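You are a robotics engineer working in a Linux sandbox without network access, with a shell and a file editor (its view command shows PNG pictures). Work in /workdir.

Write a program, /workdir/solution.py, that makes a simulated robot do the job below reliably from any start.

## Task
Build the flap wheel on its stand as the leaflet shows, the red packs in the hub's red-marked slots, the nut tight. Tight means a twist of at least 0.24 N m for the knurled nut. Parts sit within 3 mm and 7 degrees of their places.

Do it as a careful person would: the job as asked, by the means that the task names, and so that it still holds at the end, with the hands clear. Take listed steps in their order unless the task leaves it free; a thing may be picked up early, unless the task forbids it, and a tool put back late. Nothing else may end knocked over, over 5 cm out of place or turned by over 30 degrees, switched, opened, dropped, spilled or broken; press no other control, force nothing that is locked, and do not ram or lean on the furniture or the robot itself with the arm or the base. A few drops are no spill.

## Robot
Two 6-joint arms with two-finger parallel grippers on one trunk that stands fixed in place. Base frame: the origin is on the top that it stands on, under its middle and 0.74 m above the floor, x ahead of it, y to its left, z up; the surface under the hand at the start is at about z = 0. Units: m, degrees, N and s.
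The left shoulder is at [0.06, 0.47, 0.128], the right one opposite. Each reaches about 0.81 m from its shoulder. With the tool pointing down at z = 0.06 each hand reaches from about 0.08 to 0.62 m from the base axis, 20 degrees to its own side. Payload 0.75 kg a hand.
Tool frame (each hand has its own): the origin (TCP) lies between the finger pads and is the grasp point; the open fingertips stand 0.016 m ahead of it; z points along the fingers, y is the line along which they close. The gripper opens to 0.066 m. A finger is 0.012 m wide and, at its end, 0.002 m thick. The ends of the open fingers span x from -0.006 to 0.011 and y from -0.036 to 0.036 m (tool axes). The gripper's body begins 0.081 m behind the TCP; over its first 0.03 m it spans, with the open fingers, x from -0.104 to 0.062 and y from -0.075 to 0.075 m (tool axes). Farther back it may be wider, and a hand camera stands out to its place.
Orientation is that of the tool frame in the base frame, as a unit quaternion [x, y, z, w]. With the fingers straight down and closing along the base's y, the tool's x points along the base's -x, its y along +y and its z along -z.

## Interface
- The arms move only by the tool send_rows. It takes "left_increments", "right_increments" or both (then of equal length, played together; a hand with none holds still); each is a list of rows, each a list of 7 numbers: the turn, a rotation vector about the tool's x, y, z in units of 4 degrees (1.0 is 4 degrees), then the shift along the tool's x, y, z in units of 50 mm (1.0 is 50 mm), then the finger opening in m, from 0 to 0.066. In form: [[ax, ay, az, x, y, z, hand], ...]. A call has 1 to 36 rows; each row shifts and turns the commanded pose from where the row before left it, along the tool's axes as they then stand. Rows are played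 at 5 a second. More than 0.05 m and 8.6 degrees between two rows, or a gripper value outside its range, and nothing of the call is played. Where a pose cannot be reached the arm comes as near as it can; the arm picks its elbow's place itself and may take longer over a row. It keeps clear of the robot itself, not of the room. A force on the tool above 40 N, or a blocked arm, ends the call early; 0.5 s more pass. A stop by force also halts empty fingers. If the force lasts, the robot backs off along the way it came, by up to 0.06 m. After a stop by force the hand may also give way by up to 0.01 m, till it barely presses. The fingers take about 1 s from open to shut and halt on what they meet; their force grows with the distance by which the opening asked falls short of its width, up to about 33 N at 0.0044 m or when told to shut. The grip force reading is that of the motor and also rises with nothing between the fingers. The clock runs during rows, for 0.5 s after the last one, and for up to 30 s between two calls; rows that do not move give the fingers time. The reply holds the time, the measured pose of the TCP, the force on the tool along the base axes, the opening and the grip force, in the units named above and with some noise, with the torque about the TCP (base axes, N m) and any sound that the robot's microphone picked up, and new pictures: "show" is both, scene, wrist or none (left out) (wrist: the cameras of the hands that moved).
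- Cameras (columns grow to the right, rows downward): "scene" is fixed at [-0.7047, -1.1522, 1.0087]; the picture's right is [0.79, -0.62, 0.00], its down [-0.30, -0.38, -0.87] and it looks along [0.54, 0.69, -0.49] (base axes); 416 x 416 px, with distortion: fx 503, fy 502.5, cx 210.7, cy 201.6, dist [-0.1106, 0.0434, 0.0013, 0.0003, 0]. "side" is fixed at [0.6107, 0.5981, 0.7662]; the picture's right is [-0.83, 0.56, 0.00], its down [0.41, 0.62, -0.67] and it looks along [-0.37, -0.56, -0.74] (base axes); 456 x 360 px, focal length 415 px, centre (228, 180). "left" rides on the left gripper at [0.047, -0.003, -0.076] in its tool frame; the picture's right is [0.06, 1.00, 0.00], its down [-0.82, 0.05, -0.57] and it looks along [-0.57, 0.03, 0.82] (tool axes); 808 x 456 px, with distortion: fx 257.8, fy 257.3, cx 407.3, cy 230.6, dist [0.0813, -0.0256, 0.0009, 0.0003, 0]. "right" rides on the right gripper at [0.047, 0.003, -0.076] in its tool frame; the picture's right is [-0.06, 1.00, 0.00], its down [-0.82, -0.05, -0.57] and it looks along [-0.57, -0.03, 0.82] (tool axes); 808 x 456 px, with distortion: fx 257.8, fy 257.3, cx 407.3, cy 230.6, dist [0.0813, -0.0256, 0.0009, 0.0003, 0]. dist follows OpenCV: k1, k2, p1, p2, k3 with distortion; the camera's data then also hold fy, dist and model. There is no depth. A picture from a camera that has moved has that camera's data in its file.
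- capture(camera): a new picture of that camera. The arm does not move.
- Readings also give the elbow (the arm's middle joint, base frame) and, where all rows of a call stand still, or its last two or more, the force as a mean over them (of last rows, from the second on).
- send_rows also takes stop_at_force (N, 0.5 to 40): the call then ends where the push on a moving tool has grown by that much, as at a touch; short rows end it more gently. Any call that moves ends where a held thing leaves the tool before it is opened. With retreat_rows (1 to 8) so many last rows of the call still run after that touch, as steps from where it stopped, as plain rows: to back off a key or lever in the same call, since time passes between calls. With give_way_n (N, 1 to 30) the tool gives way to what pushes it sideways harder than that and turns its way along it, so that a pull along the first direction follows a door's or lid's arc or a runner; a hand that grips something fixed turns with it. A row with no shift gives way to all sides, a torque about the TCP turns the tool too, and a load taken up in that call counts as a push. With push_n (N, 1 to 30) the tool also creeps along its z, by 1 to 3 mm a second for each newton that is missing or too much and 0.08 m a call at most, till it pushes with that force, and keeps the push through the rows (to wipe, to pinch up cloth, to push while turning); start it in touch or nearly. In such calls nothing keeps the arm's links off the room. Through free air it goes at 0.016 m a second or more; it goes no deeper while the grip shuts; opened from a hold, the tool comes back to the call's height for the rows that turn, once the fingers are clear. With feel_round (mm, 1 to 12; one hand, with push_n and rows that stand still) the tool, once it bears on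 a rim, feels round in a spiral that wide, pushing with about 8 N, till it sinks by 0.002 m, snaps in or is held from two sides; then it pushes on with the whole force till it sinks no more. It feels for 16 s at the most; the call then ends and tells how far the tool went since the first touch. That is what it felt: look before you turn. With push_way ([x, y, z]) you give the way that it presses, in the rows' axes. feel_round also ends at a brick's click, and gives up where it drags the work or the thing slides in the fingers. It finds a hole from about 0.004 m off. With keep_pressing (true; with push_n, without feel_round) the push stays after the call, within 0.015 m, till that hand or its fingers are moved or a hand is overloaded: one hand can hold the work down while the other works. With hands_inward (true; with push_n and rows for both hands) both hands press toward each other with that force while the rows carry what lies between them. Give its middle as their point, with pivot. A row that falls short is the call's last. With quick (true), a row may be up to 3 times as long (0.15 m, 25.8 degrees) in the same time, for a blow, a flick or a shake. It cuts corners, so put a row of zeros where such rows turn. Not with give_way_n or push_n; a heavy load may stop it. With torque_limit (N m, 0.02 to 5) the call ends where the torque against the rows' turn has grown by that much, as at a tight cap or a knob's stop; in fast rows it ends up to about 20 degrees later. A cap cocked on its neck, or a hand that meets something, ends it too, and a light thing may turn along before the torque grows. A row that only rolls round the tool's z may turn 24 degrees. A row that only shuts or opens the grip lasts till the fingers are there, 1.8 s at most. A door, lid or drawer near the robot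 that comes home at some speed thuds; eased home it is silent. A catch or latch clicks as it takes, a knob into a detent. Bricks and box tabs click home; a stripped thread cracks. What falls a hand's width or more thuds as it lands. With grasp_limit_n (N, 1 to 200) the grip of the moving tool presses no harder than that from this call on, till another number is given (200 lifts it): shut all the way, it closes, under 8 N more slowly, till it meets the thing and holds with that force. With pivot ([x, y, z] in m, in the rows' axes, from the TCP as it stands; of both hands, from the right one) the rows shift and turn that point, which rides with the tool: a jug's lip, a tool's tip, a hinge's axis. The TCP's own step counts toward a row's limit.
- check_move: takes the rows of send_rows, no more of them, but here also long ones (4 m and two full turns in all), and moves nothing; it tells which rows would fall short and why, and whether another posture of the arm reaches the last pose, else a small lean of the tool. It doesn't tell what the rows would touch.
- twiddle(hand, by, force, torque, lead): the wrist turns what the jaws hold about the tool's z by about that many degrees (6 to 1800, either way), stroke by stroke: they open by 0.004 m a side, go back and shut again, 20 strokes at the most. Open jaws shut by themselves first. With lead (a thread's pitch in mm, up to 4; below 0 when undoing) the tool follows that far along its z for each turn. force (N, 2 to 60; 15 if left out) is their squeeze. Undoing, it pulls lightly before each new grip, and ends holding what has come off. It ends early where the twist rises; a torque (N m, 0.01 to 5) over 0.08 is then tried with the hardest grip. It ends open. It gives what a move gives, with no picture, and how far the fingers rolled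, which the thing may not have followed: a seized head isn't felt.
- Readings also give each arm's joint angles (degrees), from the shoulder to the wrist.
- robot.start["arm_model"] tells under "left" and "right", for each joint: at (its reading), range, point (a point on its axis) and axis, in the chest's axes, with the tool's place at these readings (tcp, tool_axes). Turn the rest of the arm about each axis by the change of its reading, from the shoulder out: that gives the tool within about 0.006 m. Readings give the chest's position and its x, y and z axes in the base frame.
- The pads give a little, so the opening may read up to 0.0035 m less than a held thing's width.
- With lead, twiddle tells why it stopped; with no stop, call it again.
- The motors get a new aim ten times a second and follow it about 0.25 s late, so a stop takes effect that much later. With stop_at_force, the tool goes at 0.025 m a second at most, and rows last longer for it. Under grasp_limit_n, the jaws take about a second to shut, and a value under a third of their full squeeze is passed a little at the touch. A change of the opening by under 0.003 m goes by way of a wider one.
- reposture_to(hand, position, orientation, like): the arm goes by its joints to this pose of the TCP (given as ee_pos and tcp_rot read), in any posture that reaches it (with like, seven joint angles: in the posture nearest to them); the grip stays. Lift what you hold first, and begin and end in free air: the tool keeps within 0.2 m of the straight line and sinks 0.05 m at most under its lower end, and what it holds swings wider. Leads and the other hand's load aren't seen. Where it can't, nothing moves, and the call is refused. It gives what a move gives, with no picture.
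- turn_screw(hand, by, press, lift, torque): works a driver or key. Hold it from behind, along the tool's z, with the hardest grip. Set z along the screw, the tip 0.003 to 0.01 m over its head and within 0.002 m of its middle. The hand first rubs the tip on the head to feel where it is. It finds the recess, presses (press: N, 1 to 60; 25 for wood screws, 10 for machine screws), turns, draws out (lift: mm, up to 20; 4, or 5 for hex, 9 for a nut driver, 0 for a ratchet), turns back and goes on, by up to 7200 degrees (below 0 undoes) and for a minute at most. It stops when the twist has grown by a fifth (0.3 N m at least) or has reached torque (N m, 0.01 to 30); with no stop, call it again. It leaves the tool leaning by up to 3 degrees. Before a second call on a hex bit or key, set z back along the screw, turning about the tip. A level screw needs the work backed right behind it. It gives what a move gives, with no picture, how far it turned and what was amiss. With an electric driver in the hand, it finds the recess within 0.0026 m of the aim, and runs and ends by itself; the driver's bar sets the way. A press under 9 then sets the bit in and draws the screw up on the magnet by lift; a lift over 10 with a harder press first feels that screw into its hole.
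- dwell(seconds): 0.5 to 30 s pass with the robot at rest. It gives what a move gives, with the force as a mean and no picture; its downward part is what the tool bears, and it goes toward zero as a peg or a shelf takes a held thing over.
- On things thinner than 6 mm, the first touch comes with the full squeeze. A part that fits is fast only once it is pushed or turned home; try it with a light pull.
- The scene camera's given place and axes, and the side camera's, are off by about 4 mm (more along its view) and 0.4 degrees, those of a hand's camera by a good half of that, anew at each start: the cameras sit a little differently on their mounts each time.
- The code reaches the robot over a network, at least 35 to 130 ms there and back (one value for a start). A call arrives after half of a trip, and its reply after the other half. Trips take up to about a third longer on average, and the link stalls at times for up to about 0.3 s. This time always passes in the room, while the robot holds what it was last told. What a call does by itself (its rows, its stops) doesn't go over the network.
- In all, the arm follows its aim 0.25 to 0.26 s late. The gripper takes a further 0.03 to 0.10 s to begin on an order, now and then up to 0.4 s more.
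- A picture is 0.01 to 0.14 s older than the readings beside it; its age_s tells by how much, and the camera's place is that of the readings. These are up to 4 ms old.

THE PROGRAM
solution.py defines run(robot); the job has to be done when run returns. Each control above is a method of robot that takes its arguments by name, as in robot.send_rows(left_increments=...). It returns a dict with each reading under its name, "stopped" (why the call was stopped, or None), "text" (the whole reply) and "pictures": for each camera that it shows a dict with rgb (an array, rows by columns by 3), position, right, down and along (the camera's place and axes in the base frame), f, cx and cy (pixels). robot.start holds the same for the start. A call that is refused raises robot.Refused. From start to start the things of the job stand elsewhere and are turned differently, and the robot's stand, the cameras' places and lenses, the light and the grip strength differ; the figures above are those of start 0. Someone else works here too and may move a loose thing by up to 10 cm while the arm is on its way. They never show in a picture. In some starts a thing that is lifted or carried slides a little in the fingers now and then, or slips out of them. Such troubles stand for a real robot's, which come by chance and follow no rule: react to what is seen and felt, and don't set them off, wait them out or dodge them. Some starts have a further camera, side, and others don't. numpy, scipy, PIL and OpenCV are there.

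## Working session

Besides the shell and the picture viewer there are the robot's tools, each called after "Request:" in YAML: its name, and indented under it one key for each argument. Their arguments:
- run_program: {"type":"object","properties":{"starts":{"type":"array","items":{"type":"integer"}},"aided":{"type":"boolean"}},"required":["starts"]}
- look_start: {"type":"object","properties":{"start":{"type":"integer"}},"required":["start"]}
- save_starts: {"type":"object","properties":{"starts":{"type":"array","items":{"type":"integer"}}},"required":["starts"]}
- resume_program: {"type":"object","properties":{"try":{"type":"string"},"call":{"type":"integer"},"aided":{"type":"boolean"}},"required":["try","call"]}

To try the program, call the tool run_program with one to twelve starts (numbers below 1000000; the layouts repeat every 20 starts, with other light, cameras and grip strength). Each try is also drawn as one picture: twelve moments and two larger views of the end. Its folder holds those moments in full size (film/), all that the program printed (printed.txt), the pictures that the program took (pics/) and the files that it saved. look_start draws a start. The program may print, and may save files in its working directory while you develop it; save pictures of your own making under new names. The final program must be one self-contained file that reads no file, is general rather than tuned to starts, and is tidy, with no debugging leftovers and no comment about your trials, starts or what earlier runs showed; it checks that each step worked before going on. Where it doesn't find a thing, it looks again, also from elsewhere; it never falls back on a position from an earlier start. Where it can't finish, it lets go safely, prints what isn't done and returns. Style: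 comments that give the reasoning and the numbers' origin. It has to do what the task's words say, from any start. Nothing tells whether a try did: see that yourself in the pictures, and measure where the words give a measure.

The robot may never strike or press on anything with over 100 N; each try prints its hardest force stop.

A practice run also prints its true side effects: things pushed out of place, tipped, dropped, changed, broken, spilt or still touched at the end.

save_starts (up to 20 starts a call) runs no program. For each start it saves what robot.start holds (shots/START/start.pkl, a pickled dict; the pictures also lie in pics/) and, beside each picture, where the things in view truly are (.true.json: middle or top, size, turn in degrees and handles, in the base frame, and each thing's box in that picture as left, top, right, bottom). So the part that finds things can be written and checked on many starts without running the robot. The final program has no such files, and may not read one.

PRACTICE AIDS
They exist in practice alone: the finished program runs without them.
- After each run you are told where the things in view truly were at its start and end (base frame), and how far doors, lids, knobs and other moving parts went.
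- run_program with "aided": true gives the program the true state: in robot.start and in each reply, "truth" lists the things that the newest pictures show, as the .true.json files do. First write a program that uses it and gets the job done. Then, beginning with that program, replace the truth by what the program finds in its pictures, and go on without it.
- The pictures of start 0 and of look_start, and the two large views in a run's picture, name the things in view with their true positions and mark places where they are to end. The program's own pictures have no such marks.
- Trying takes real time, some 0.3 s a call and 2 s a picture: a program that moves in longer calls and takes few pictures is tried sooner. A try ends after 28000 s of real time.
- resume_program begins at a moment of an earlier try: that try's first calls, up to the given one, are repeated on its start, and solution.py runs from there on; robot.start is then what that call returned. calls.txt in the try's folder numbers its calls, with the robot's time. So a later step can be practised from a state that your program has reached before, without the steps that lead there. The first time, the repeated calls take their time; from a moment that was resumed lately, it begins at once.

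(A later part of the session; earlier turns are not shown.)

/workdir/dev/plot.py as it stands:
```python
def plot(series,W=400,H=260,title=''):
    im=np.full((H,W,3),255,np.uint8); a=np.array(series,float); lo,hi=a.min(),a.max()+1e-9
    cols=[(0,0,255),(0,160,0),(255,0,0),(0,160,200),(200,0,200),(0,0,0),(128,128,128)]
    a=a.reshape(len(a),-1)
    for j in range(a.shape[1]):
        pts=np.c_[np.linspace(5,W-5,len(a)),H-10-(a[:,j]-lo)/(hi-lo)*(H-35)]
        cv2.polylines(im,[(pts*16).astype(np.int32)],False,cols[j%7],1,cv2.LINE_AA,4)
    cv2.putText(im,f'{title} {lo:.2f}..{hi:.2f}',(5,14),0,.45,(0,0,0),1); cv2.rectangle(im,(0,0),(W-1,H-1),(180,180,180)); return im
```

```bash
cd /workdir && cat src/j_job.py src/k_do.py dev/harness.py dev/run1.py
```

```text
# ---------------------------------------------------------------- the job

class Trouble(Exception):
    """A step went wrong in a way that a fresh look and another try may mend."""


# Where the left hand takes its first pictures: the TCP's place, yaw and pitch. The right one mirrors them.
# Between them they show the bench from the robot to the leaflet, and the stand's usual area from all sides.
SURVEY = [((0.27, 0.24, 0.24), 0, 33), ((0.31, 0.22, 0.24), 0, 5), ((0.34, 0.26, 0.24), 10, -22),
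          ((0.27, 0.16, 0.20), -70, 0), ((0.24, 0.13, 0.21), -150, 12), ((0.22, 0.12, 0.19), 20, 10),
          ((0.27, 0.34, 0.22), 45, 8)]
PARK = (0.25, 0.40, 0.24)
ENTRY = dict(red=SEAT["hub"] + HUB_HEIGHT, green=SEAT["hub"] + HUB_HEIGHT)  # all else goes over the stud


class Job:
    def __init__(self, robot):
        self.robot = robot
        self.arms = [Arm(robot, hand) for hand in HANDS]
        self.fixtures = [Thing("mast", np.eye(4))] \
            + [Thing("foot", shift(*arm.chain.shoulder[:2], 0)) for arm in self.arms]
        self.stand, self.loose, self.built = None, [], []

    def things(self, without=None):
        every = self.fixtures + ([self.stand] if self.stand else []) + self.loose + self.built
        return [thing for thing in every if thing is not without]

    # ------------------------------------------------------------ moving and looking

    def look(self, arm):
        pictures = arm.reply.get("pictures") or {}
        if arm.hand not in pictures:
            pictures = self.robot.capture(camera=arm.hand)["pictures"]
        view = View(arm, pictures[arm.hand])
        view.blocked = finger_mask(view, arm.mount, arm.width)
        return view

    def go(self, arm, path, **options):
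        if not arm.follow(path, **options):
            raise Trouble(arm.reply["stopped"] or "a pose was out of reach")

    def park(self, arm):
        goal = hand_down(np.multiply(PARK, (1, arm.side, 1)))
        if np.linalg.norm(gap(arm.T, goal)[3:]) > 30 * MM:
            self.go(arm, route(arm, goal, self.things()))

    def travel(self, arm, goal, **options):
        """Takes a hand through free air to a pose, with the other one out of the way."""
        self.park(self.arms[arm is self.arms[0]])
        self.go(arm, route(arm, goal, self.things()), **options)

    # ------------------------------------------------------------ the first look round

    def survey(self):
        views = []
        for arm in self.arms:
            view = View(arm, self.robot.start["pictures"][arm.hand])
            arm.mount = arm.first_mount = find_mount(view, arm.mount, arm.width)[0]
            views.append(self.look(arm))
        for arm in self.arms:
            self.go(arm, arm.swing(arm.solve(hand_down(np.multiply(PARK, (1, arm.side, 1))))))
        for arm in self.arms:
            for position, yaw, pitch in SURVEY:
                goal = hand_down(np.multiply(position, (1, arm.side, 1)), yaw * arm.side * DEG, pitch * DEG)
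                self.go(arm, arm.swing(arm.solve(goal)), look=True)
                views.append(self.look(arm))
            self.park(arm)
            arm.table_tint = table_tint([view for view in views if view.arm is arm])
        self.stand, sightings = find_stand(self.arms, views, self.fixtures)
        self.fixtures += [find_leaflet(views, self.fixtures)[0]] + find_bins(views)
        self.loose = find_parts(views, STEPS, self.things())
        calibrate(self.arms, views, sightings + sight_parts(views, self.loose, self.fixtures + [self.stand]))

    # ------------------------------------------------------------ choosing

    def seats(self, kind):
        """The poses in which the next part of this kind may end."""
        if kind not in PACKS:
            return alike(kind, raised(self.stand.T, SEAT[kind]))
        hub = next(thing for thing in self.built if thing.kind == "hub")
        first = 0 if kind == "red" else 45  # the hub's marks lie on its axes
        slots = [hub.T @ spin((first + 90 * k) * DEG) @ shift(PACK_RADIUS, 0, 0) for k in range(4)]
        return [T for T in slots if all(apart(T, thing.T) > 15 * MM for thing in self.built)]

    def ways_to_fit(self, kind):
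        """For each arm and hold with which a part can be fitted: (cost, arm, hold, seat)."""
        rise = ENTRY.get(kind, STUD_TOP) - SEAT[kind] + 6 * MM
        ways = []
        for arm in self.arms:
            for cost, hold in holds(kind, True):
                way = best_way(arm, self.seats(kind), raised(hold, 2 * MM), rise, [WIDTH[kind] + LOOSEN], self.things())
                if way:
                    ways.append((cost + way[0], arm, hold, way[1]))
        return sorted(ways, key=lambda way: way[0])

    def way_to_pick(self, arm, part, hold, T=None):
        poses = alike(part.kind, part.T if T is None else T)
        return best_way(arm, poses, hold, HOVER, openings(part.kind), self.things(part))

    def plan(self, kind):
        """The next move for a part of this kind: (arm, part, hold, pick, where to, whether that is its seat)."""
        fits = self.ways_to_fit(kind)
        parts = [part for part in self.loose if part.kind == kind]
        plans = []
        for part in parts:
            for cost, arm, hold, seat in fits:
                pick = self.way_to_pick(arm, part, hold)
                if pick:
                    plans.append((cost + pick[0], (arm, part, hold, pick, seat, True)))
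        plans = plans or [plan for part in parts for plan in self.relays(part, fits)]
        return min(plans, key=lambda plan: plan[0])[1] if plans else None

    def relays(self, part, fits):
        """Ways to move a part to a place on the table from which it can be taken to its seat."""
        kind, things = part.kind, self.things(part)
        picks = [(cost + pick[0], arm, hold, pick) for arm in self.arms for cost, hold in holds(kind, False)
                 for pick in [self.way_to_pick(arm, part, hold)] if pick]
        picks.sort(key=lambda way: way[0])
        free = cv2.distanceTransform((~covered(things, 0)).astype(np.uint8), cv2.DIST_L2, 3) * CELL
        cells = (free > part.shape.radius + 12 * MM) & (np.abs(MAP - (0.28, 0)) < (0.18, 0.36)).all(2)
        cells &= (np.indices(cells.shape) % 5 == 0).all(0)
        turns = np.arange(0, 360, 30 if kind in PACKS else 360) * DEG
        spots = np.array([shift(*xy, 0) @ spin(yaw) for xy in MAP[cells] for yaw in turns])
        base_cost = np.repeat(3 * np.exp(-(free[cells] - part.shape.radius) / (20 * MM)), len(turns))

        def ease(ways):
            """For each spot, the least cost at which one of these ways of holding reaches it."""
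            least = np.full(len(spots), np.inf)
            for cost, arm, hold, _ in ways:
                for like in alike(kind, np.eye(4))[::1 if kind in PACKS + ("hub",) else 3]:
                    tools = raised(spots @ like @ hold, HOVER)
                    here = cost + 2 * np.exp(-arm.spare(tools) / (20 * MM))
                    least = np.minimum(least, np.where(arm.reaches(tools), here, np.inf))
            return least

        costs, plans = base_cost + ease(picks) + ease(fits), []
        for n in np.argsort(costs)[:120]:
            if np.isinf(costs[n]) or len(plans) >= 4:
                break
            onward = next((cost + way[0] for cost, arm, hold, _ in fits
                           for way in [self.way_to_pick(arm, part, hold, spots[n])] if way), None)
            for cost, arm, hold, pick in picks if onward is not None else ():
                put = best_way(arm, alike(kind, spots[n]), hold, HOVER, [WIDTH[kind] + LOOSEN], things)
                if put:
                    plans.append((base_cost[n] + onward + cost + put[0], (arm, part, hold, pick, put[1], False)))
                    break
        return plans


    # ------------------------------------------------------------ picking and putting down

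    def neighbours(self, part):
        return [thing for thing in self.things(part) if apart(thing.T, part.T) < thing.shape.radius + 0.08]

    def measure(self, view, part):
        """A part's pose in a close view, in which the arm's last errors show as a slight lean and lift."""
        near = self.neighbours(part)
        turns = np.arange(-8, 9, 4) if part.kind in PACKS + ("hub",) else [0]
        fit = lock_on_part([view], part.kind, part.T, near, 8 * MM, turns)
        sigma = [0.2 * DEG, 0.2 * DEG, 3 * DEG * (len(turns) > 1), 2 * MM, 2 * MM, 1.2 * MM]
        return fit_pose([view], part.shape, fit.T, sigma, near, (4, 3, 2, 1.5))

    def pick(self, arm, part, hold, way):
        _, T, arm.grip = way
        hold = inv(part.T) @ T @ hold
        self.travel(arm, raised(part.T @ hold, HOVER), look=True)
        fit = self.measure(self.look(arm), part)
        if fit.overall < 0.35:
            raise Trouble(f"the {part.kind} is not where it was")
        part.T = fit.T
        tool = part.T @ hold
        over = raised(tool, max(HEIGHT[part.kind] + 4 * MM - apply(hold, TIP * UP)[2], 0))
        self.go(arm, arm.straight(over))
        arm.settle(over, (1 * DEG, 1 * MM, 2 * MM), 4)
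        self.go(arm, arm.straight(tool))
        arm.settle(tool, (1 * DEG, 1.2 * MM, 0.6 * MM), 4)
        arm.jaws(0)
        if not -5 * MM < arm.width - WIDTH[part.kind] < 2 * MM:
            raise Trouble(f"the jaws closed to {arm.width / MM:.0f} mm on the {part.kind}")
        held = inv(arm.T) @ part.T
        held[1, 3] = 0
        arm.held = Thing(part.kind, held)
        self.loose.remove(part)
        self.go(arm, arm.straight(raised(arm.T, HOVER)))

    def gauge_held(self, view):
        arm, held = view.arm, view.arm.held
        fit = Fit(lambda x: [(view, held.shape, inv(arm.mount) @ nudge(x) @ held.T)], HELD_DOUBT, (10, 6, 4, 2.5, 1.5))
        held.T = nudge(fit.x) @ held.T
        return fit

    def let_go(self, arm, rise):
        T = arm.T @ arm.held.T
        arm.jaws(arm.width + LOOSEN + 2 * MM)
        part, arm.held = Thing(arm.held.kind, T), None
        self.go(arm, arm.straight(raised(arm.T, rise)), look=True)
        return part

    def put_down(self, arm, T):
        self.travel(arm, raised(T @ inv(arm.held.T), HOVER), look=True)
        self.gauge_held(self.look(arm))
        tool = T @ inv(arm.held.T)
        self.go(arm, arm.straight(raised(tool, 4 * MM)))
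        arm.settle(raised(tool, 3 * MM), (1 * DEG, 3 * MM, 1.5 * MM), 3)
        self.go(arm, arm.straight(raised(arm.T, tool[2, 3] - arm.T[2, 3] - 1 * MM)), pace=5 * MM)
        part = self.let_go(arm, HOVER)
        part.T = level(part.T)
        self.loose.append(part)

    # ------------------------------------------------------------ fitting

    def gauge(self, view):
        """Fits the stand, the hub on it and the held part to one picture.

        Returns the fit, and the small motion from the map's frame to that in which this arm works here.
        """
        arm, held = view.arm, view.arm.held
        pivot = raised(self.stand.T, SEAT["cover"])
        hub = [thing for thing in self.built if thing.kind == "hub"]
        rest = [thing for thing in self.built + self.loose
                if thing not in hub and apart(thing.T, pivot) < 0.16]

        def local(x):
            return pivot @ nudge(x[:6]) @ inv(pivot)

        def play(x):
            return nudge([0, 0, x[12], x[13], x[14], 0])

        def scene(x):
            back = view.back @ local(x)
            return [(view, self.stand.shape, back @ self.stand.T)] \
                + [(view, h.shape, back @ h.T @ play(x)) for h in hub] \
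                + ([(view, held.shape, inv(arm.mount) @ nudge(x[6:12]) @ held.T)] if held else [])

        sigma = np.r_[[0.25 * DEG] * 3, [1.5 * MM] * 3, HELD_DOUBT, 2 * DEG, 0.3 * MM, 0.3 * MM]
        fit = Fit(scene, sigma, (8, 5, 3, 2, 1.5), hidden=lambda x: [(view, t.shape, view.back @ local(x) @ t.T) for t in rest])
        if held:
            held.T = nudge(fit.x[6:12]) @ held.T
        fit.local = local(fit.x)
        fit.hub = fit.local @ hub[0].T @ play(fit.x) if hub else None
        return fit

    def fit_on(self, arm, seat):
        kind = arm.held.kind
        hub = next((thing for thing in self.built if thing.kind == "hub"), None)
        entry = ENTRY.get(kind, STUD_TOP) - SEAT[kind]

        def aim():
            fit = self.gauge(self.look(arm))
            there = fit.hub @ inv(hub.T) @ seat if kind in PACKS else fit.local @ seat
            return there @ inv(arm.held.T)

        self.travel(arm, raised(seat @ inv(arm.held.T), entry + 10 * MM), look=True)
        tool = aim()
        self.go(arm, arm.straight(raised(tool, entry + 3 * MM)))
        arm.settle(raised(tool, entry + 2.5 * MM))
        tool = aim()
        arm.settle(raised(tool, entry + 2.5 * MM))
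        self.go(arm, arm.straight(raised(tool, entry - 3 * MM)), pace=4 * MM, look=True)
        tool = aim()
        if arm.T[2, 3] - tool[2, 3] > entry - 1.2 * MM:
            raise Trouble("blocked")
        self.go(arm, arm.straight(raised(tool, -0.5 * MM)), pace=6 * MM, look=True)
        tool = aim()
        if kind == "nut":
            return
        part = self.let_go(arm, entry + 10 * MM)
        part.T = seat
        self.built.append(part)
        fit = self.gauge(self.look(arm))
        if kind == "hub":
            part.T = inv(fit.local) @ fit.hub

    def step(self, kind):
        while True:
            arm, part, hold, way, T, final = self.plan(kind)
            self.pick(arm, part, hold, way)
            if final:
                return self.fit_on(arm, T)
            self.put_down(arm, T)


HELD_DOUBT = np.array([1 * DEG, 3 * DEG, 3 * DEG, 2 * MM, 0.7 * MM, 2 * MM])



# ======== dev harness
import pickle, sys, time, traceback, os
np.set_printoptions(formatter={'float':lambda x:'%.2f'%x}, linewidth=200)
U6=np.array([DEG]*3+[MM]*3)
class Spy:
    def __init__(s,robot,n=0): s.robot=robot; s.n=n; s.start=robot.start; s.Refused=robot.Refused; s.log=open('calls.log','w')
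    def __getattr__(s,name):
        f=getattr(s.robot,name)
        def g(**k):
            r=f(**k); s.n+=1; s.last=r
            rows=k.get('left_increments') or k.get('right_increments'); h='left' if 'left_increments' in k or k.get('hand')=='left' else 'right'
            extra=[l for l in r.get('text','').split('\n') if not l.startswith(('left_','right_','chest','time_s','left j','right j'))]
            print(s.n,name,h,len(rows) if rows else '',{a:b for a,b in k.items() if 'incr' not in a},r.get(h+'_ee_pos'),r.get(h+'_gripper_width'),r.get(h+'_grasp_force'),r.get(h+'_force'),r.get('stopped'),extra,file=s.log,flush=True)
            return r
        return g
SPY=[None]
def note(*a): print('[%d]'%SPY[0].n,*a,file=NOTE,flush=True)
NOTE=open('notes.txt','w')
def overlay(view,fit,name):
    sc=2; im=cv2.resize(view.rgb[:330,150:660,::-1],None,fx=sc,fy=sc,interpolation=cv2.INTER_CUBIC)
    for e,T,s in zip(fit.edges,fit.poses,fit.support):
        if e.view is view:
            for p,k in zip(view.project(apply(T,e.P)),s):
                cv2.circle(im,tuple(int(v) for v in ((p-(150,0)+.5)*sc-.5)*16),14,(0,255,0) if k>.4 else (255,0,255),-1,cv2.LINE_AA,4)
    os.makedirs('ov',exist_ok=True); cv2.imwrite('ov/%04d_%s.jpg'%(SPY[0].n,name),im,[1,88])
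def wrapm(cls,name,after=None,before=None):
    f=getattr(cls,name)
    def g(self,*a,**k):
        b=before(self,*a,**k) if before else None
        r=f(self,*a,**k)
        if after: after(self,r,b,*a,**k)
        return r
    setattr(cls,name,g)
def a_measure(J,fit,b,view,part): overlay(view,fit,'measure_'+part.kind); note('measure',part.kind,'q%.2f'%fit.overall,gap(part.T,fit.T)/U6)
def a_gauge(J,fit,b,view,*a,**k):
    overlay(view,fit,'gauge'); note('gauge q',np.array(fit.quality),[len(e) for e in fit.edges],'local',fit.x[:6]/U6,'held',fit.x[6:12]/U6,'hub',fit.x[12:15]/U6[2:5])
    h=view.arm.held
    if h:
        P=inv(fit.hub if h.kind in PACKS else fit.local@J.stand.T)@view.tool@h.T
        if h.kind in PACKS: P=shift(-PACK_RADIUS,0,0)@spin(-np.round(heading(P)/(np.pi/4))*np.pi/4)@P; P=P@shift(-25*MM,0,0); P[0,3]+=25*MM; P[2,3]+=38*MM
        note('   part at',P[:3,3]/MM,'tilt',P[:2,2]/DEG,'yaw %.1f'%(wrap(heading(P),np.pi/2)/DEG),'w %.1f'%(view.arm.width/MM))
def a_held(J,fit,b,view): overlay(view,fit,'held'); note('held q%.2f'%fit.overall,fit.x/U6)
wrapm(Job,'measure',a_measure); wrapm(Job,'gauge',a_gauge); wrapm(Job,'gauge_held',a_held)
wrapm(Job,'pick',None,lambda J,arm,part,hold,way:note('PICK',arm.hand,part.kind,part.T[:2,3]*100,'pitch %.0f'%(lean(hold@DOWN)/DEG)))
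wrapm(Arm,'jaws',lambda A,r,b,o,**k:note('jaws %.1f -> %.1f'%(o/MM,A.width/MM),A.reply[A.hand+'_grasp_force']))
wrapm(Arm,'settle',lambda A,r,b,goal,*a,**k:note('settle',r,error(A.T,goal)/U6))
def save(J,name):
    rs=[J.robot]; J.robot=None
    for a in J.arms: a.robot=None; a.reply={k:v for k,v in a.reply.items() if k!='pictures'}
    def plain(t): return (t.kind,t.T,None if t.kind in SHAPES else t.shape.__dict__)
    st=dict(n=SPY[0].n,job={k:(v if k not in('stand','loose','built','fixtures','arms') else None) for k,v in J.__dict__.items()},stand=plain(J.stand),loose=[plain(t) for t in J.loose],built=[plain(t) for t in J.built],fixtures=[plain(t) for t in J.fixtures],
        arms=[dict({k:v for k,v in a.__dict__.items() if k not in('chain','held')},chain=a.chain.__dict__,held=a.held and plain(a.held)) for a in J.arms])
    pickle.dump(st,open('state_%s_%04d.pkl'%(name,SPY[0].n),'wb'))
    J.robot=rs[0]
    for a in J.arms: a.robot=rs[0]
def restore(robot,f):
    st=pickle.load(open(f,'rb')); J=Job.__new__(Job); J.__dict__.update(st['job']); J.robot=robot
    def thing(p):
        if p is None: return None
        sh=None
        if p[2]: sh=Shape(1); sh.__dict__.update(p[2])
        return Thing(p[0],p[1],sh)
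    J.stand=thing(st['stand'])
    for k in ('loose','built','fixtures'): setattr(J,k,[thing(p) for p in st[k]])
    J.arms=[]
    for d in st['arms']:
        a=Arm.__new__(Arm); a.__dict__.update(d); a.robot=robot; c=Chain.__new__(Chain); c.__dict__.update(d['chain']); a.chain=c; a.held=thing(d['held']); J.arms.append(a)
    if robot is not None: robot.n=st['n']
    return J
def run(robot):
    SPY[0]=robot=Spy(robot); t=time.time()
    J=Job(robot); J.survey(); note('survey',len(J.loose),time.time()-t); save(J,'survey')
    try:
        for kind in STEPS[:4]:
            J.step(kind); save(J,kind)
    except Exception: traceback.print_exc()
    print('time',time.time()-t)
```

```bash
cd /workdir/runs/010_start3 && ls . ov | head -80 && cat notes.txt && cut -c1-260 calls.log | sed -n '18,128p'
```

```text
.:
calls.log
calls.txt
film
film.png
notes.txt
ov
pics
printed.txt
solution.py
state_flange_0052.pkl
state_hub_0071.pkl
state_red_0098.pkl
state_red_0128.pkl
state_survey_0018.pkl

ov:
0019_measure_flange.jpg
0028_gauge.jpg
0038_gauge.jpg
0049_gauge.jpg
0050_gauge.jpg
0052_gauge.jpg
0053_measure_hub.jpg
0060_gauge.jpg
0067_gauge.jpg
0068_gauge.jpg
0069_gauge.jpg
0071_gauge.jpg
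0072_measure_red.jpg
0079_gauge.jpg
0091_gauge.jpg
0095_gauge.jpg
0096_gauge.jpg
0098_gauge.jpg
0099_measure_red.jpg
0110_gauge.jpg
0122_gauge.jpg
0125_gauge.jpg
0126_gauge.jpg
0128_gauge.jpg
[18] survey 13 77.10672211647034
[18] PICK left flange [33.52 20.02] pitch 0
[19] measure flange q0.64 [0.01 -0.01 0.00 0.32 0.24 0.41]
[20] settle 0 [-0.48 -0.20 0.36 0.58 0.12 1.68]
[25] settle 4 [-0.34 -0.17 0.13 0.25 -1.15 1.47]
[26] jaws 0.0 -> 56.0 27.6
[28] gauge q [0.74 0.63] [122, 134] local [-0.02 -0.04 0.11 0.44 0.55 -0.28] held [-0.14 1.81 0.14 -0.25 0.02 -1.38] hub [0.00 0.00 0.00]
[28]    part at [2.18 0.47 116.15] tilt [-0.93 -2.08] yaw 30.2 w 56.0
[37] settle 8 [0.12 -0.22 0.25 0.21 0.11 -0.71]
[38] gauge q [0.66 0.70] [132, 133] local [-0.02 -0.05 0.14 0.41 0.37 -0.15] held [-0.33 -2.33 -0.16 -0.21 0.03 1.55] hub [0.00 0.00 0.00]
[38]    part at [-0.31 -0.87 106.46] tilt [0.54 2.45] yaw 29.9 w 56.0
[48] settle 10 [-0.51 0.32 -0.05 -0.63 -1.36 3.51]
[49] gauge q [0.76 0.64] [106, 133] local [-0.01 -0.05 0.15 0.62 0.39 -0.02] held [-0.17 -0.22 -0.40 -0.02 -0.01 0.21] hub [0.00 0.00 0.00]
[49]    part at [1.59 1.46 100.06] tilt [-0.31 -0.01] yaw 30.6 w 56.0
[50] gauge q [0.63 0.63] [231, 112] local [0.12 -0.17 0.14 0.17 -0.14 0.07] held [0.21 0.29 0.27 0.21 -0.16 -0.80] hub [0.00 0.00 0.00]
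[50]    part at [0.23 0.89 33.91] tilt [0.03 0.26] yaw 29.8 w 56.0
[51] jaws 64.0 -> 64.3 0.0
[52] gauge q [0.77] [316] local [0.03 -0.12 0.06 0.30 0.73 -0.06] held [0.00 0.00 0.00 0.00 0.00 0.00] hub [0.00 0.00 0.00]
[52] PICK left hub [24.79 11.34] pitch 0
[53] measure hub q0.82 [-0.03 0.06 0.02 0.09 -0.44 0.26]
[54] settle 0 [0.42 0.07 -0.40 -0.21 -0.10 -0.77]
[56] settle 1 [-0.16 -0.10 -0.01 0.08 -0.21 0.28]
[57] jaws 0.0 -> 55.1 27.5
[60] gauge q [0.84 0.83] [107, 431] local [0.02 -0.01 0.01 -0.05 0.35 0.50] held [0.05 0.06 -0.07 -0.17 0.05 5.30] hub [0.00 0.00 0.00]
[60]    part at [-0.33 -2.04 110.19] tilt [0.07 -0.15] yaw 0.3 w 55.1
[66] settle 5 [0.38 0.28 -0.02 0.09 0.12 0.02]
[67] gauge q [0.84 0.83] [107, 431] local [-0.00 -0.02 0.04 0.12 0.14 0.42] held [0.02 0.04 0.01 0.01 -0.00 -0.00] hub [0.00 0.00 0.00]
[67]    part at [-0.05 -0.16 107.58] tilt [-0.31 0.39] yaw -0.0 w 55.1
[67] settle 0 [0.39 0.31 0.02 0.26 -0.08 -0.06]
[68] gauge q [0.82 0.82] [106, 431] local [0.01 -0.01 0.06 -0.05 0.38 0.62] held [0.01 -0.05 -0.01 -0.01 -0.00 0.02] hub [0.00 0.00 0.00]
[68]    part at [-0.46 0.78 99.11] tilt [-0.13 0.07] yaw -0.0 w 55.1
[69] gauge q [0.71 0.83] [129, 391] local [-0.10 0.05 0.05 0.08 0.48 0.34] held [-0.06 -0.03 -0.04 -0.03 0.01 0.04] hub [0.00 0.00 0.00]
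[69]    part at [0.02 -0.05 42.62] tilt [-0.25 0.30] yaw -0.0 w 55.1
[70] jaws 63.1 -> 63.1 0.1
[71] gauge q [0.85 0.87] [240, 429] local [-0.22 -0.08 0.01 -0.13 0.32 0.44] held [0.00 0.00 0.00 0.00 0.00 0.00] hub [0.03 -0.07 -0.12]
[71] PICK left red [31.53 39.48] pitch 8
[72] measure red q0.59 [-0.00 0.01 0.79 -0.31 -1.01 0.64]
[73] settle 0 [0.11 -0.30 -0.12 0.53 -0.34 1.24]
[75] settle 1 [0.07 0.08 0.04 0.08 0.37 -0.04]
[76] jaws 0.0 -> 11.8 28.3
[79] gauge q [0.85 0.82 0.67] [207, 257, 71] local [-0.13 -0.03 0.06 0.07 0.41 0.16] held [-0.01 -2.99 0.71 -0.47 -0.18 -0.57] hub [-0.00 -0.03 0.03]
[79]    part at [-0.10 0.31 77.08] tilt [-2.38 1.17] yaw -0.8 w 11.8
[90] settle 10 [0.05 -0.34 0.02 -0.41 0.41 -0.66]
[91] gauge q [0.84 0.85 0.65] [216, 258, 73] local [-0.10 -0.04 0.12 0.40 0.46 -0.00] held [0.37 -0.11 0.15 -0.01 -0.07 0.13] hub [-0.75 -0.33 0.12]
[91]    part at [0.22 0.88 76.93] tilt [-0.46 0.31] yaw 0.6 w 11.8
[94] settle 3 [-0.07 -0.19 0.22 -0.17 0.24 0.04]
[95] gauge q [0.86 0.85 0.69] [210, 241, 72] local [-0.14 -0.05 0.08 0.29 0.30 0.19] held [-0.26 0.12 -0.72 0.04 0.20 -0.22] hub [-1.56 -0.27 -0.13]
[95]    part at [0.38 -0.70 69.31] tilt [-0.01 -0.28] yaw 1.2 w 11.8
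[96] gauge q [0.73 0.87 0.60] [175, 201, 74] local [-0.09 -0.08 0.16 -0.02 0.50 0.39] held [-0.04 -0.08 1.57 0.01 -0.41 -0.14] hub [-1.51 -0.16 -0.07]
[96]    part at [0.41 0.56 41.54] tilt [0.13 0.06] yaw -1.5 w 11.8
[97] jaws 19.8 -> 19.9 0.0
[98] gauge q [0.87 0.87] [222, 293] local [-0.13 -0.02 0.10 -0.17 0.20 0.38] held [0.00 0.00 0.00 0.00 0.00 0.00] hub [-1.48 -0.25 -0.12]
[98] PICK left red [9.76 5.28] pitch 8
[99] measure red q0.52 [-0.00 -0.00 0.35 -0.64 -0.46 0.75]
[104] settle 4 [-0.09 -0.06 -0.08 -0.04 -1.05 1.29]
[107] settle 2 [0.51 -0.07 0.24 0.17 0.40 0.42]
[108] jaws 0.0 -> 11.9 28.3
[110] gauge q [0.78 0.87 0.52] [155, 258, 87] local [-0.15 0.04 -0.03 -0.08 0.28 0.83] held [-0.18 -1.69 0.37 -0.27 0.08 -0.71] hub [-1.41 -0.20 -0.09]
[110]    part at [-0.09 2.12 85.64] tilt [-1.46 -0.58] yaw 1.1 w 11.9
[121] settle 10 [0.96 0.31 0.10 -1.10 1.28 -0.41]
[122] gauge q [0.76 0.84 0.54] [140, 257, 72] local [-0.14 0.13 0.08 0.07 0.48 0.78] held [0.16 -0.80 -0.13 0.00 -0.03 -0.33] hub [-1.44 -0.17 -0.11]
[122]    part at [-1.55 -1.28 77.37] tilt [0.16 0.55] yaw -0.0 w 11.9
[124] settle 2 [-0.19 0.22 -0.18 -0.07 -0.01 -0.71]
[125] gauge q [0.75 0.86 0.53] [132, 235, 81] local [-0.15 0.06 0.06 0.11 0.22 0.86] held [-0.30 -0.51 0.08 -0.10 0.09 -0.06] hub [-1.60 -0.21 -0.06]
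[125]    part at [1.77 -0.40 72.25] tilt [-0.45 -0.19] yaw 0.1 w 11.9
[126] gauge q [0.66 0.88 0.59] [77, 192, 81] local [-0.17 0.04 0.04 0.04 0.40 0.80] held [-0.21 0.75 0.04 0.16 0.02 -0.25] hub [-1.56 -0.20 0.05]
[126]    part at [0.01 0.80 41.15] tilt [0.75 -0.30] yaw -0.2 w 11.9
[127] jaws 19.9 -> 19.7 0.1
[128] gauge q [0.81 0.86] [138, 286] local [-0.22 0.06 0.02 0.31 0.33 0.56] held [0.00 0.00 0.00 0.00 0.00 0.00] hub [-1.48 0.02 -0.07]
18 send_rows right 10 {} [0.2483, -0.4023, 0.2405] 0.066 0.0 [6.7, 3.1, 3.1] None []
19 send_rows left 13 {'show': 'wrist'} [0.3313, 0.2046, 0.061] 0.0661 0.1 [-5.1, 5.1, 2.4] None []
20 send_rows left 5 {} [0.3313, 0.203, 0.0278] 0.0661 0.1 [1.1, -0.8, 4.9] None []
21 send_rows left 4 {} [0.3311, 0.2034, 0.0169] 0.0661 0.0 [0.9, -1.8, 9.7] None []
22 send_rows left 1 {} [0.3311, 0.2033, 0.0168] 0.0661 0.1 [3.8, -4.2, -3.0] None []
23 send_rows left 1 {} [0.3312, 0.2034, 0.0169] 0.0661 0.1 [1.1, -1.5, -4.9] None []
24 send_rows left 1 {} [0.3313, 0.2033, 0.0171] 0.0661 0.1 [3.5, -4.0, -4.5] None []
25 send_rows left 1 {} [0.3316, 0.2042, 0.0173] 0.0661 0.0 [-2.3, 1.4, -4.5] None []
26 send_rows left 1 {} [0.3315, 0.2041, 0.0184] 0.056 27.6 [-6.0, 3.9, 0.0] None []
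27 send_rows left 5 {} [0.3307, 0.2052, 0.0612] 0.056 27.3 [-0.1, -1.3, -8.8] None []
28 send_rows left 14 {'show': 'wrist'} [0.3002, -0.0055, 0.1333] 0.056 27.7 [-9.7, 19.8, -7.1] None []
29 send_rows left 4 {} [0.3004, -0.0051, 0.1189] 0.056 27.9 [9.7, -19.7, 0.4] None []
30 send_rows left 1 {} [0.2982, -0.0056, 0.1224] 0.056 28.0 [10.9, -21.2, -0.8] None []
31 send_rows left 1 {} [0.2976, -0.0057, 0.1248] 0.056 27.5 [10.8, -20.1, -0.3] None []
32 send_rows left 1 {} [0.2974, -0.0053, 0.1255] 0.056 27.4 [-0.4, 0.6, -4.8] None []
33 send_rows left 1 {} [0.298, -0.0063, 0.1257] 0.056 27.6 [6.3, -13.2, 2.4] None []
34 send_rows left 1 {} [0.2979, -0.0059, 0.1253] 0.056 27.7 [8.0, -14.9, 0.3] None []
35 send_rows left 1 {} [0.2989, -0.0054, 0.1251] 0.056 27.5 [7.5, -13.1, 0.1] None []
36 send_rows left 1 {} [0.2989, -0.0053, 0.1251] 0.056 27.9 [7.1, -12.2, -0.1] None []
37 send_rows left 1 {} [0.298, -0.0056, 0.1253] 0.056 26.9 [3.5, -6.7, -4.1] None []
38 capture right  {'camera': 'left'} None None None None None ['taken']
39 send_rows left 1 {} [0.2967, -0.0049, 0.1344] 0.056 27.3 [-8.8, 18.7, -6.2] None []
40 send_rows left 1 {} [0.2972, -0.0051, 0.1298] 0.056 27.7 [-6.2, 12.3, -2.3] None []
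41 send_rows left 1 {} [0.2987, -0.0068, 0.1259] 0.056 27.9 [-6.3, 11.4, -3.7] None []
42 send_rows left 1 {} [0.2986, -0.0066, 0.1258] 0.056 27.2 [1.1, -1.8, -1.8] None []
43 send_rows left 1 {} [0.2986, -0.0065, 0.1257] 0.056 27.6 [3.9, -9.0, 0.0] None []
44 send_rows left 1 {} [0.2977, -0.0049, 0.1231] 0.056 27.4 [7.6, -15.4, 4.0] None []
45 send_rows left 1 {} [0.2984, -0.0057, 0.1216] 0.056 27.7 [9.3, -19.3, 1.7] None []
46 send_rows left 1 {} [0.2985, -0.0057, 0.1215] 0.056 27.6 [9.7, -20.5, 1.0] None []
47 send_rows left 1 {} [0.2982, -0.0051, 0.1212] 0.056 28.0 [9.4, -18.6, -1.8] None []
48 send_rows left 1 {} [0.2989, -0.0041, 0.123] 0.056 27.8 [4.5, -9.4, -4.9] None []
49 send_rows left 4 {'show': 'wrist'} [0.2999, -0.004, 0.1194] 0.056 27.8 [11.6, -24.1, 0.8] None []
50 send_rows left 15 {'show': 'wrist'} [0.298, -0.0055, 0.0525] 0.056 27.4 [0.1, -0.7, 2.3] None []
51 send_rows left 1 {} [0.298, -0.0056, 0.0511] 0.0643 0.0 [2.9, -6.4, 3.4] None []
52 send_rows left 6 {'show': 'wrist'} [0.2991, -0.0043, 0.1344] 0.0643 0.0 [-8.1, 16.0, -5.0] None []
53 send_rows left 8 {'show': 'wrist'} [0.2441, 0.1168, 0.076] 0.0643 0.1 [5.7, -12.5, -1.4] None []
54 send_rows left 4 {} [0.244, 0.1167, 0.0588] 0.0643 0.0 [0.5, -1.1, 5.3] None []
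55 send_rows left 4 {} [0.2435, 0.1172, 0.0297] 0.0643 0.1 [1.2, -1.5, 4.4] None []
56 send_rows left 1 {} [0.2436, 0.1167, 0.0308] 0.0643 0.1 [-0.6, 2.6, -0.1] None []
57 send_rows left 1 {} [0.2437, 0.1162, 0.0309] 0.0551 27.5 [0.5, -0.2, 0.5] None []
58 send_rows left 5 {} [0.2425, 0.1192, 0.071] 0.0551 27.6 [0.6, -1.7, -9.0] None []
59 send_rows left 30 {} [0.292, 0.0104, 0.1678] 0.0551 27.2 [-9.1, 17.8, -7.5] None []
60 send_rows left 7 {'show': 'wrist'} [0.2969, -0.0031, 0.1468] 0.0551 27.9 [8.7, -17.0, 2.8] None []
61 send_rows left 4 {} [0.2974, -0.002, 0.1407] 0.0551 27.6 [11.1, -21.2, 3.8] None []
62 send_rows left 1 {} [0.2969, -0.0005, 0.1406] 0.0551 27.8 [11.6, -24.4, 2.0] None []
63 send_rows left 1 {} [0.2967, -0.0006, 0.1423] 0.0551 27.7 [11.9, -24.4, 2.8] None []
64 send_rows left 1 {} [0.2974, -0.0007, 0.1432] 0.0551 27.4 [7.5, -15.0, -2.1] None []
65 send_rows left 1 {} [0.2973, -0.0005, 0.1437] 0.0551 27.7 [12.7, -23.2, 2.2] None []
66 send_rows left 1 {} [0.2971, -0.0011, 0.144] 0.0551 27.5 [6.0, -11.8, -0.3] None []
67 capture right  {'camera': 'left'} None None None None None ['taken']
68 send_rows left 5 {'show': 'wrist'} [0.2966, -0.0002, 0.1358] 0.0551 27.9 [1.4, -3.4, -0.6] None []
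69 send_rows left 14 {'show': 'wrist'} [0.2968, -0.001, 0.079] 0.0551 28.1 [0.9, -1.4, 3.4] None []
70 send_rows left 1 {} [0.2963, -0.0012, 0.0787] 0.0631 0.1 [0.3, 1.0, 2.4] None []
71 send_rows left 6 {'show': 'wrist'} [0.2966, -0.0004, 0.1519] 0.0631 0.1 [-8.0, 15.2, -6.0] None []
72 send_rows left 19 {'show': 'wrist'} [0.3072, 0.4039, 0.075] 0.0298 0.0 [10.7, -1.8, -0.1] None []
73 send_rows left 4 {} [0.3071, 0.4055, 0.0549] 0.0298 0.1 [1.3, 0.1, 5.2] None []
74 send_rows left 4 {} [0.3071, 0.4043, 0.0301] 0.0298 0.0 [1.5, -0.9, 5.0] None []
75 send_rows left 1 {} [0.3075, 0.4047, 0.0314] 0.0298 0.1 [5.8, -1.5, -5.1] None []
76 send_rows left 1 {} [0.3075, 0.4047, 0.0323] 0.0118 28.3 [1.9, -0.8, 0.1] None []
77 send_rows left 5 {} [0.3054, 0.4062, 0.0768] 0.0118 28.0 [0.5, -0.4, -7.3] None []
78 send_rows left 30 {} [0.3488, 0.1526, 0.1814] 0.0118 28.4 [-7.4, 9.5, -5.2] None []
79 send_rows left 18 {'show': 'wrist'} [0.2477, -0.0042, 0.1112] 0.0118 27.9 [1.1, -1.8, 4.2] None []
80 send_rows left 4 {} [0.2466, -0.0029, 0.0988] 0.0118 27.6 [4.9, -18.5, 0.8] None []
81 send_rows left 1 {} [0.2472, -0.0034, 0.1057] 0.0118 28.2 [4.8, -12.7, -2.3] None []
82 send_rows left 1 {} [0.2472, -0.0029, 0.1069] 0.0118 28.1 [1.9, -5.2, -4.6] None []
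83 send_rows left 1 {} [0.2468, -0.0037, 0.1087] 0.0118 28.0 [3.7, -12.4, -0.6] None []
84 send_rows left 1 {} [0.2463, -0.0041, 0.1088] 0.0118 28.0 [1.5, -4.2, -2.6] None []
85 send_rows left 1 {} [0.2459, -0.0036, 0.109] 0.0118 28.3 [3.8, -12.3, 0.0] None []
86 send_rows left 1 {} [0.2463, -0.0034, 0.109] 0.0118 27.8 [-0.4, 1.5, -2.7] None []
87 send_rows left 1 {} [0.2463, -0.0035, 0.1092] 0.0118 28.1 [0.7, 1.4, -2.9] None []
88 send_rows left 1 {} [0.2463, -0.0034, 0.1094] 0.0118 28.0 [-2.4, 6.2, -4.8] None []
89 send_rows left 1 {} [0.2468, -0.0042, 0.1095] 0.0118 28.9 [0.7, -2.4, 0.1] None []
90 send_rows left 1 {} [0.2469, -0.0042, 0.1097] 0.0118 28.4 [2.2, -5.4, -0.3] None []
91 capture right  {'camera': 'left'} None None None None None ['taken']
92 send_rows left 1 {} [0.2472, -0.0038, 0.109] 0.0118 28.6 [6.4, -19.0, 0.9] None []
93 send_rows left 1 {} [0.2475, -0.0029, 0.1089] 0.0118 27.8 [3.7, -11.2, 0.9] None []
94 send_rows left 1 {} [0.2471, -0.0031, 0.1089] 0.0118 27.7 [3.8, -12.3, 0.8] None []
95 send_rows left 5 {'show': 'wrist'} [0.2462, -0.0019, 0.1017] 0.0118 27.6 [-1.9, 7.5, -3.2] None []
96 send_rows left 9 {'show': 'wrist'} [0.2458, -0.0023, 0.0739] 0.0118 28.3 [0.2, -1.8, 3.7] None []
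97 send_rows left 1 {} [0.246, -0.002, 0.0726] 0.0199 0.0 [0.6, 2.0, 3.6] None []
98 send_rows left 5 {'show': 'wrist'} [0.2454, -0.0006, 0.1144] 0.0199 0.1 [0.5, -1.1, -6.4] None []
99 send_rows left 33 {'show': 'wrist'} [0.1053, 0.0634, 0.0819] 0.0296 0.1 [1.0, -2.3, 4.7] None []
100 send_rows left 4 {} [0.1033, 0.0634, 0.0569] 0.0296 0.0 [0.6, -1.1, 5.3] None []
101 send_rows left 1 {} [0.103, 0.0642, 0.0553] 0.0296 0.0 [-2.4, 11.2, -0.2] None []
102 send_rows left 1 {} [0.1038, 0.0627, 0.0552] 0.0296 0.1 [0.3, -4.5, -2.9] None []
103 send_rows left 1 {} [0.104, 0.0624, 0.0553] 0.0296 0.1 [0.3, -5.5, -5.3] None []
104 send_rows left 1 {} [0.1039, 0.0632, 0.0574] 0.0296 0.0 [1.0, -5.2, -5.5] None []
105 send_rows left 4 {} [0.104, 0.0618, 0.035] 0.0296 0.1 [0.7, -0.9, 4.4] None []
106 send_rows left 1 {} [0.104, 0.0615, 0.0348] 0.0296 0.1 [0.5, -5.5, 1.3] None []
107 send_rows left 1 {} [0.1034, 0.0616, 0.0335] 0.0296 0.0 [1.6, -7.9, 1.3] None []
108 send_rows left 1 {} [0.1034, 0.0618, 0.0334] 0.0119 28.3 [1.7, -7.7, 0.6] None []
109 send_rows left 5 {} [0.104, 0.063, 0.0759] 0.0119 28.0 [0.1, -0.4, -6.8] None []
110 send_rows left 18 {'show': 'wrist'} [0.2961, 0.0483, 0.1171] 0.0119 28.0 [1.0, -2.2, 4.6] None []
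111 send_rows left 4 {} [0.2986, 0.0484, 0.1043] 0.0119 27.7 [7.4, -13.1, -0.1] None []
112 send_rows left 1 {} [0.2986, 0.0486, 0.1045] 0.0119 28.4 [5.4, -9.5, -3.2] None []
113 send_rows left 1 {} [0.2982, 0.0494, 0.1051] 0.0119 28.0 [4.1, -7.6, -4.8] None []
114 send_rows left 1 {} [0.2992, 0.0481, 0.108] 0.0119 27.8 [7.4, -11.6, -0.5] None []
115 send_rows left 1 {} [0.2981, 0.0493, 0.106] 0.0119 27.5 [2.6, -5.7, 0.7] None []
116 send_rows left 1 {} [0.298, 0.0498, 0.106] 0.0119 27.5 [1.3, -2.8, -2.1] None []
117 send_rows left 1 {} [0.2983, 0.0498, 0.1062] 0.0119 27.8 [-2.4, 2.4, -5.2] None []
118 send_rows left 1 {} [0.2985, 0.0496, 0.1064] 0.0119 27.6 [2.4, -4.2, -1.6] None []
119 send_rows left 1 {} [0.2986, 0.0496, 0.1067] 0.0119 28.4 [-2.4, 2.6, -2.8] None []
120 send_rows left 1 {} [0.2984, 0.049, 0.1071] 0.0119 28.2 [-1.4, 1.8, -3.0] None []
121 send_rows left 1 {} [0.2995, 0.0475, 0.1072] 0.0119 28.1 [6.4, -8.7, 0.2] None []
122 capture right  {'camera': 'left'} None None None None None ['taken']
123 send_rows left 1 {} [0.2996, 0.0476, 0.1072] 0.0119 28.1 [6.8, -11.3, -0.7] None []
124 send_rows left 1 {} [0.2985, 0.0489, 0.1072] 0.0119 28.3 [2.8, -6.0, -1.0] None []
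125 send_rows left 5 {'show': 'wrist'} [0.2992, 0.0501, 0.1025] 0.0119 27.8 [2.8, -4.7, 2.8] None []
126 send_rows left 9 {'show': 'wrist'} [0.298, 0.049, 0.0703] 0.0119 28.3 [0.5, -1.2, 6.6] None []
127 send_rows left 1 {} [0.2973, 0.0484, 0.069] 0.0197 0.1 [0.7, -0.4, 3.3] None []
128 send_rows left 5 {'show': 'wrist'} [0.2966, 0.0485, 0.1092] 0.0197 0.1 [-0.4, -2.1, -7.3] None []
```

```bash
cd /workdir && ls runs | tr '\n' ' ' && ls runs/00[3-8]*/ | head -70 && cat dev/an3.py dev/an4.py dev/an5.py dev/lib.py && head -30 runs/010_start3/calls.txt
```

```text
002_start0 003_start0 004_start0 005_start0 005_start3 006_start0 007_start0 008_start3 009_start0 009_start1 009_start2 009_start3 009_start4 009_start5 009_start6 009_start7 009_start8 009_start9 010_start3 runs/003_start0/:
calls.txt
film
film.png
log.pkl
pics
printed.txt
solution.py

runs/004_start0/:
calls.txt
film
film.png
log.pkl
pics
printed.txt
solution.py

runs/005_start0/:
calls.txt
film
film.png
pics
printed.txt
solution.py

runs/005_start3/:
calls.txt
film
film.png
pics
printed.txt
solution.py

runs/006_start0/:
calls.txt
film
film.png
log.pkl
pics
printed.txt
solution.py

runs/007_start0/:
calls.txt
film
film.png
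log.pkl
pics
printed.txt
solution.py

runs/008_start3/:
calls.txt
film
film.png
pics
printed.txt
solution.py
exec(open('/workdir/dev/lib.py').read()); exec(open('/workdir/dev/kin0.py').read())
log=pickle.load(open('/workdir/runs/004_start0/log.pkl','rb')); cm=commands(log)
for i in (73,74,75,76,125,135,136,138,139):
    r=log[i][2]; t=[l for l in r['text'].split('\n') if not l.startswith(('left_','right_','chest','time'))]
    print(i,cm[i]['right'][:3,3],r['right_ee_pos'],r['stopped'],t, [k for k in r if not k.startswith(('left_','right_','chest','time'))] if i==74 else '')
exec(open('/workdir/dev/lib.py').read()); exec(open('/workdir/dev/kin0.py').read())
log=pickle.load(open('/workdir/runs/004_start0/log.pkl','rb'))
out=pickle.load(open('/workdir/dev/an1.pkl','rb'))
np.set_printoptions(formatter={'float':lambda x:'%5.2f'%x})
h='left';K=Kin(log[0][2],h);L=[o for o in out if o['h']==h][:49];U=[];Tq=[];T2=[]
for o in L:
    r=log[o['i']][2]; F,fr=K.frames(o['q']); J=np.array([np.r_[a,np.cross(a,F[:3,3]-p)] for a,p in fr]).T
    U.append((o['q']-o['qc'])/DEG); Tq.append(J.T@np.r_[r[h+'_ft_torque'],r[h+'_force']]); T2.append(J.T@np.r_[r[h+'_ft_torque'],r[h+'_mean force']])
U=np.array(U);Tq=np.array(Tq);T2=np.array(T2)
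for T in (Tq,T2):
  for j in range(6):
    a,b=np.polyfit(T[:,j],U[:,j],1); print(j,'deg/Nm %.3f off %.2f'%(a,b),'corr %.2f'%np.corrcoef(T[:,j],U[:,j])[0,1],'res %.3f'%np.std(U[:,j]-a*T[:,j]-b),'tau range',T[:,j].min().round(2),T[:,j].max().round(2))
for u,t in list(zip(U,T2))[:18]: print(u,t)
exec(open('/workdir/dev/lib.py').read()); exec(open('/workdir/dev/kin0.py').read()); exec(open('/workdir/dev/plot.py').read())
start,q1,out=pickle.load(open(sorted(glob.glob('/workdir/runs/*/log.pkl'))[-1],'rb')); h='left'; K=Kin(start,h); A=[];B=[];C=[]
for k,L in out.items():
    A.append(plot([(toolpose(r,h)-T)[:3,3]*1e3 for T,r in L],280,title=k+' mm'))
    B.append(plot([(K.ik(toolpose(r,h),q1)-K.ik(T,q1))/DEG for T,r in L],280,title=k+' deg'))
    C.append(plot([r[h+'_mean force'] for T,r in L],280,title=k+' N'))
tile(A+B+C,len(A))
import glob,pickle,json,sys,os
for _f in sorted(glob.glob('/workdir/src/*.py')): exec(compile(open(_f).read(),_f,'exec'))
np.set_printoptions(precision=4, suppress=True, linewidth=170)
def campose(p):
    R=np.c_[p['right'],p['down'],p['along']]; U,_,Vt=np.linalg.svd(R); return pose(U@Vt,p['position'])
def toolpose(r,h): return pose(Rotation.from_quat(r[h+'_tcp_rot']).as_matrix(),r[h+'_ee_pos'])
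def draw(view,items,box=None,sc=3,gain=1.0):
    x0,y0,x1,y1=box or (0,0,*view.size)
    im=view.rgb[y0:y1,x0:x1,::-1]
    if gain!=1: im=(255*(im/255.)**(1/gain)).astype(np.uint8)
    im=cv2.resize(im,None,fx=sc,fy=sc,interpolation=cv2.INTER_CUBIC)
    for e,T in items:
        if not len(e): continue
        uv=view.project(apply(T,e.P)); s=e.support(T) if hasattr(e,'weight') else np.ones(len(uv))
        for p,k in zip(uv,s):
            q=((p-(x0,y0)+.5)*sc-.5)*16
            cv2.circle(im,tuple(int(v) for v in q),int(16*(1 if sc>1.5 else .6)),(0,255,0) if k>.4 else (255,0,255),-1,cv2.LINE_AA,4)
    return im
def tile(ims,cols,out='/workdir/v/a.png'):
    H=max(i.shape[0] for i in ims);W=max(i.shape[1] for i in ims)
    ims=[cv2.copyMakeBorder(i,0,H-i.shape[0],0,W-i.shape[1],0) for i in ims]
    while len(ims)%cols: ims.append(np.zeros_like(ims[0]))
    cv2.imwrite(out,np.vstack([np.hstack(ims[i:i+cols]) for i in range(0,len(ims),cols)]))
1 2.6 s send_rows
2 4.6 s send_rows
3 7.0 s send_rows
4 9.1 s send_rows
5 11.3 s send_rows
6 15.0 s send_rows
7 18.6 s send_rows
8 24.9 s send_rows
9 27.7 s send_rows
10 30.3 s send_rows
11 32.8 s send_rows
12 35.0 s send_rows
13 37.2 s send_rows
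14 40.9 s send_rows
15 44.5 s send_rows
16 50.7 s send_rows
17 53.6 s send_rows
18 56.2 s send_rows
19 74.9 s send_rows
20 76.6 s send_rows
21 78.0 s send_rows
22 78.8 s send_rows
23 79.6 s send_rows
24 80.5 s send_rows
25 81.3 s send_rows
26 82.8 s send_rows
27 84.4 s send_rows
28 87.9 s send_rows
29 89.4 s send_rows
30 90.2 s send_rows
```

```bash
cd /workdir && python3 dev/an4.py 2>&1 | tail -32; cat dev/kin0.py; ls dev/*.pkl; sed -n '/^def run/,$p' runs/007_start0/solution.py
```

```text
Traceback (most recent call last):
  File "/workdir/dev/an4.py", line 1, in <module>
    exec(open('/workdir/dev/lib.py').read()); exec(open('/workdir/dev/kin0.py').read())
    ~~~~^^^^^^^^^^^^^^^^^^^^^^^^^^^^^^^^^^^^
  File "<string>", line 2, in <module>
  File "/workdir/src/k_do.py", line 3
    def neighbours(self, part):
IndentationError: unexpected indent
class Kin:
    def __init__(s,start,h):
        m=start['arm_model'][h]; use=[i for i,a in enumerate(m['axis']) if np.linalg.norm(a)>.5]; s.use=use
        s.q0=np.array(m['at'])[use]*DEG; s.axis=unit(np.array(m['axis'])[use]); s.point=np.array(m['point'])[use]+start['chest position']
        U,_,Vt=np.linalg.svd(np.array(m['tool_axes']).T); s.T0=pose(U@Vt,np.array(m['tcp'])+start['chest position'])
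    def frames(s,q):
        T=np.eye(4);out=[]
        for a,p,d in zip(s.axis,s.point,q-s.q0):
            out.append((T[:3,:3]@a,apply(T,p))); R=turn(a*d); T=T@pose(R,p-R@p)
        return T@s.T0,out
    def fk(s,q): return s.frames(q)[0]
    def ik(s,T,q):
        q=np.array(q,float)
        for _ in range(12):
            F,fr=s.frames(q); J=np.array([np.r_[a,np.cross(a,F[:3,3]-p)] for a,p in fr]).T
            q+=np.linalg.solve(J,np.r_[turn_vec(T[:3,:3]@F[:3,:3].T),T[:3,3]-F[:3,3]])
        return q
def commands(log):
    """commanded poses after every call"""
    c={h:toolpose(log[0][2],h) for h in HANDS}; out=[dict(c)]
    for n,k,r in log[1:]:
        for h in HANDS:
            for row in k.get(h+'_increments',[]): c[h]=c[h]@pose(turn(np.array(row[:3])*4*DEG),np.array(row[3:6])*.05)
        out.append(dict(c))
    return out
dev/an1.pkl
dev/cal0.pkl
dev/cal1.pkl
dev/cal2.pkl
dev/cal3.pkl
dev/cal4.pkl
dev/cal5.pkl
dev/cal6.pkl
dev/cal7.pkl
dev/cal8.pkl
dev/cal9.pkl
dev/dims.pkl
dev/dims_a.pkl
dev/reg0.pkl
def run(robot):
    out={}
    h='left';sg=1
    K=Kin(robot.start,h); st={'T':pose(Rotation.from_quat(robot.start[h+'_tcp_rot']).as_matrix(),robot.start[h+'_ee_pos'])}
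    q=K.q0.copy()
    def send(Ts):
        rows=[]
        for T in Ts:
            g=gap(st['T'],T); rows.append([float(x) for x in np.r_[g[:3]/DEG/4,g[3:]/.05,.066]]); st['T']=T
        return robot.send_rows(**{h+'_increments':rows})
    def rec(k,r): out.setdefault(k,[]).append((st['T'],r))
    T1=pose(np.diag([-1.,1,-1]),[.27,sg*.15,.17]); q1=K.ik(T1,q)
    send([K.fk(q+(q1-q)*t) for t in np.linspace(0,1,30)[1:]])
    robot.dwell(seconds=30)
    def raw(rows,**k): return robot.send_rows(**{h+'_increments':[[0,0,0,x/50,0,0,.066] for x in rows]},**k)
    for i in range(25): rec('1e-4',raw([1e-4*(-1)**i,0,0,0]))
    for i in range(25): rec('0.05',raw([.05*(-1)**i,0,0,0]))
    for i in range(25): rec('0.3',raw([.3*(-1)**i,0,0,0]))
    for i in range(25): rec('0.3x16',raw([.3,-.3]*8+[0,0,0]))
    for i in range(25): rec('0.3 stop',raw([.3*(-1)**i,0,0,0],stop_at_force=20))
    for i in range(25):
        robot.reposture_to(hand=h,position=[float(x) for x in T1[:3,3]],orientation=[0,1,0,0]); rec('reposture',raw([0,0,0]))
    pickle.dump((robot.start,q1,out),open('log.pkl','wb'))
```

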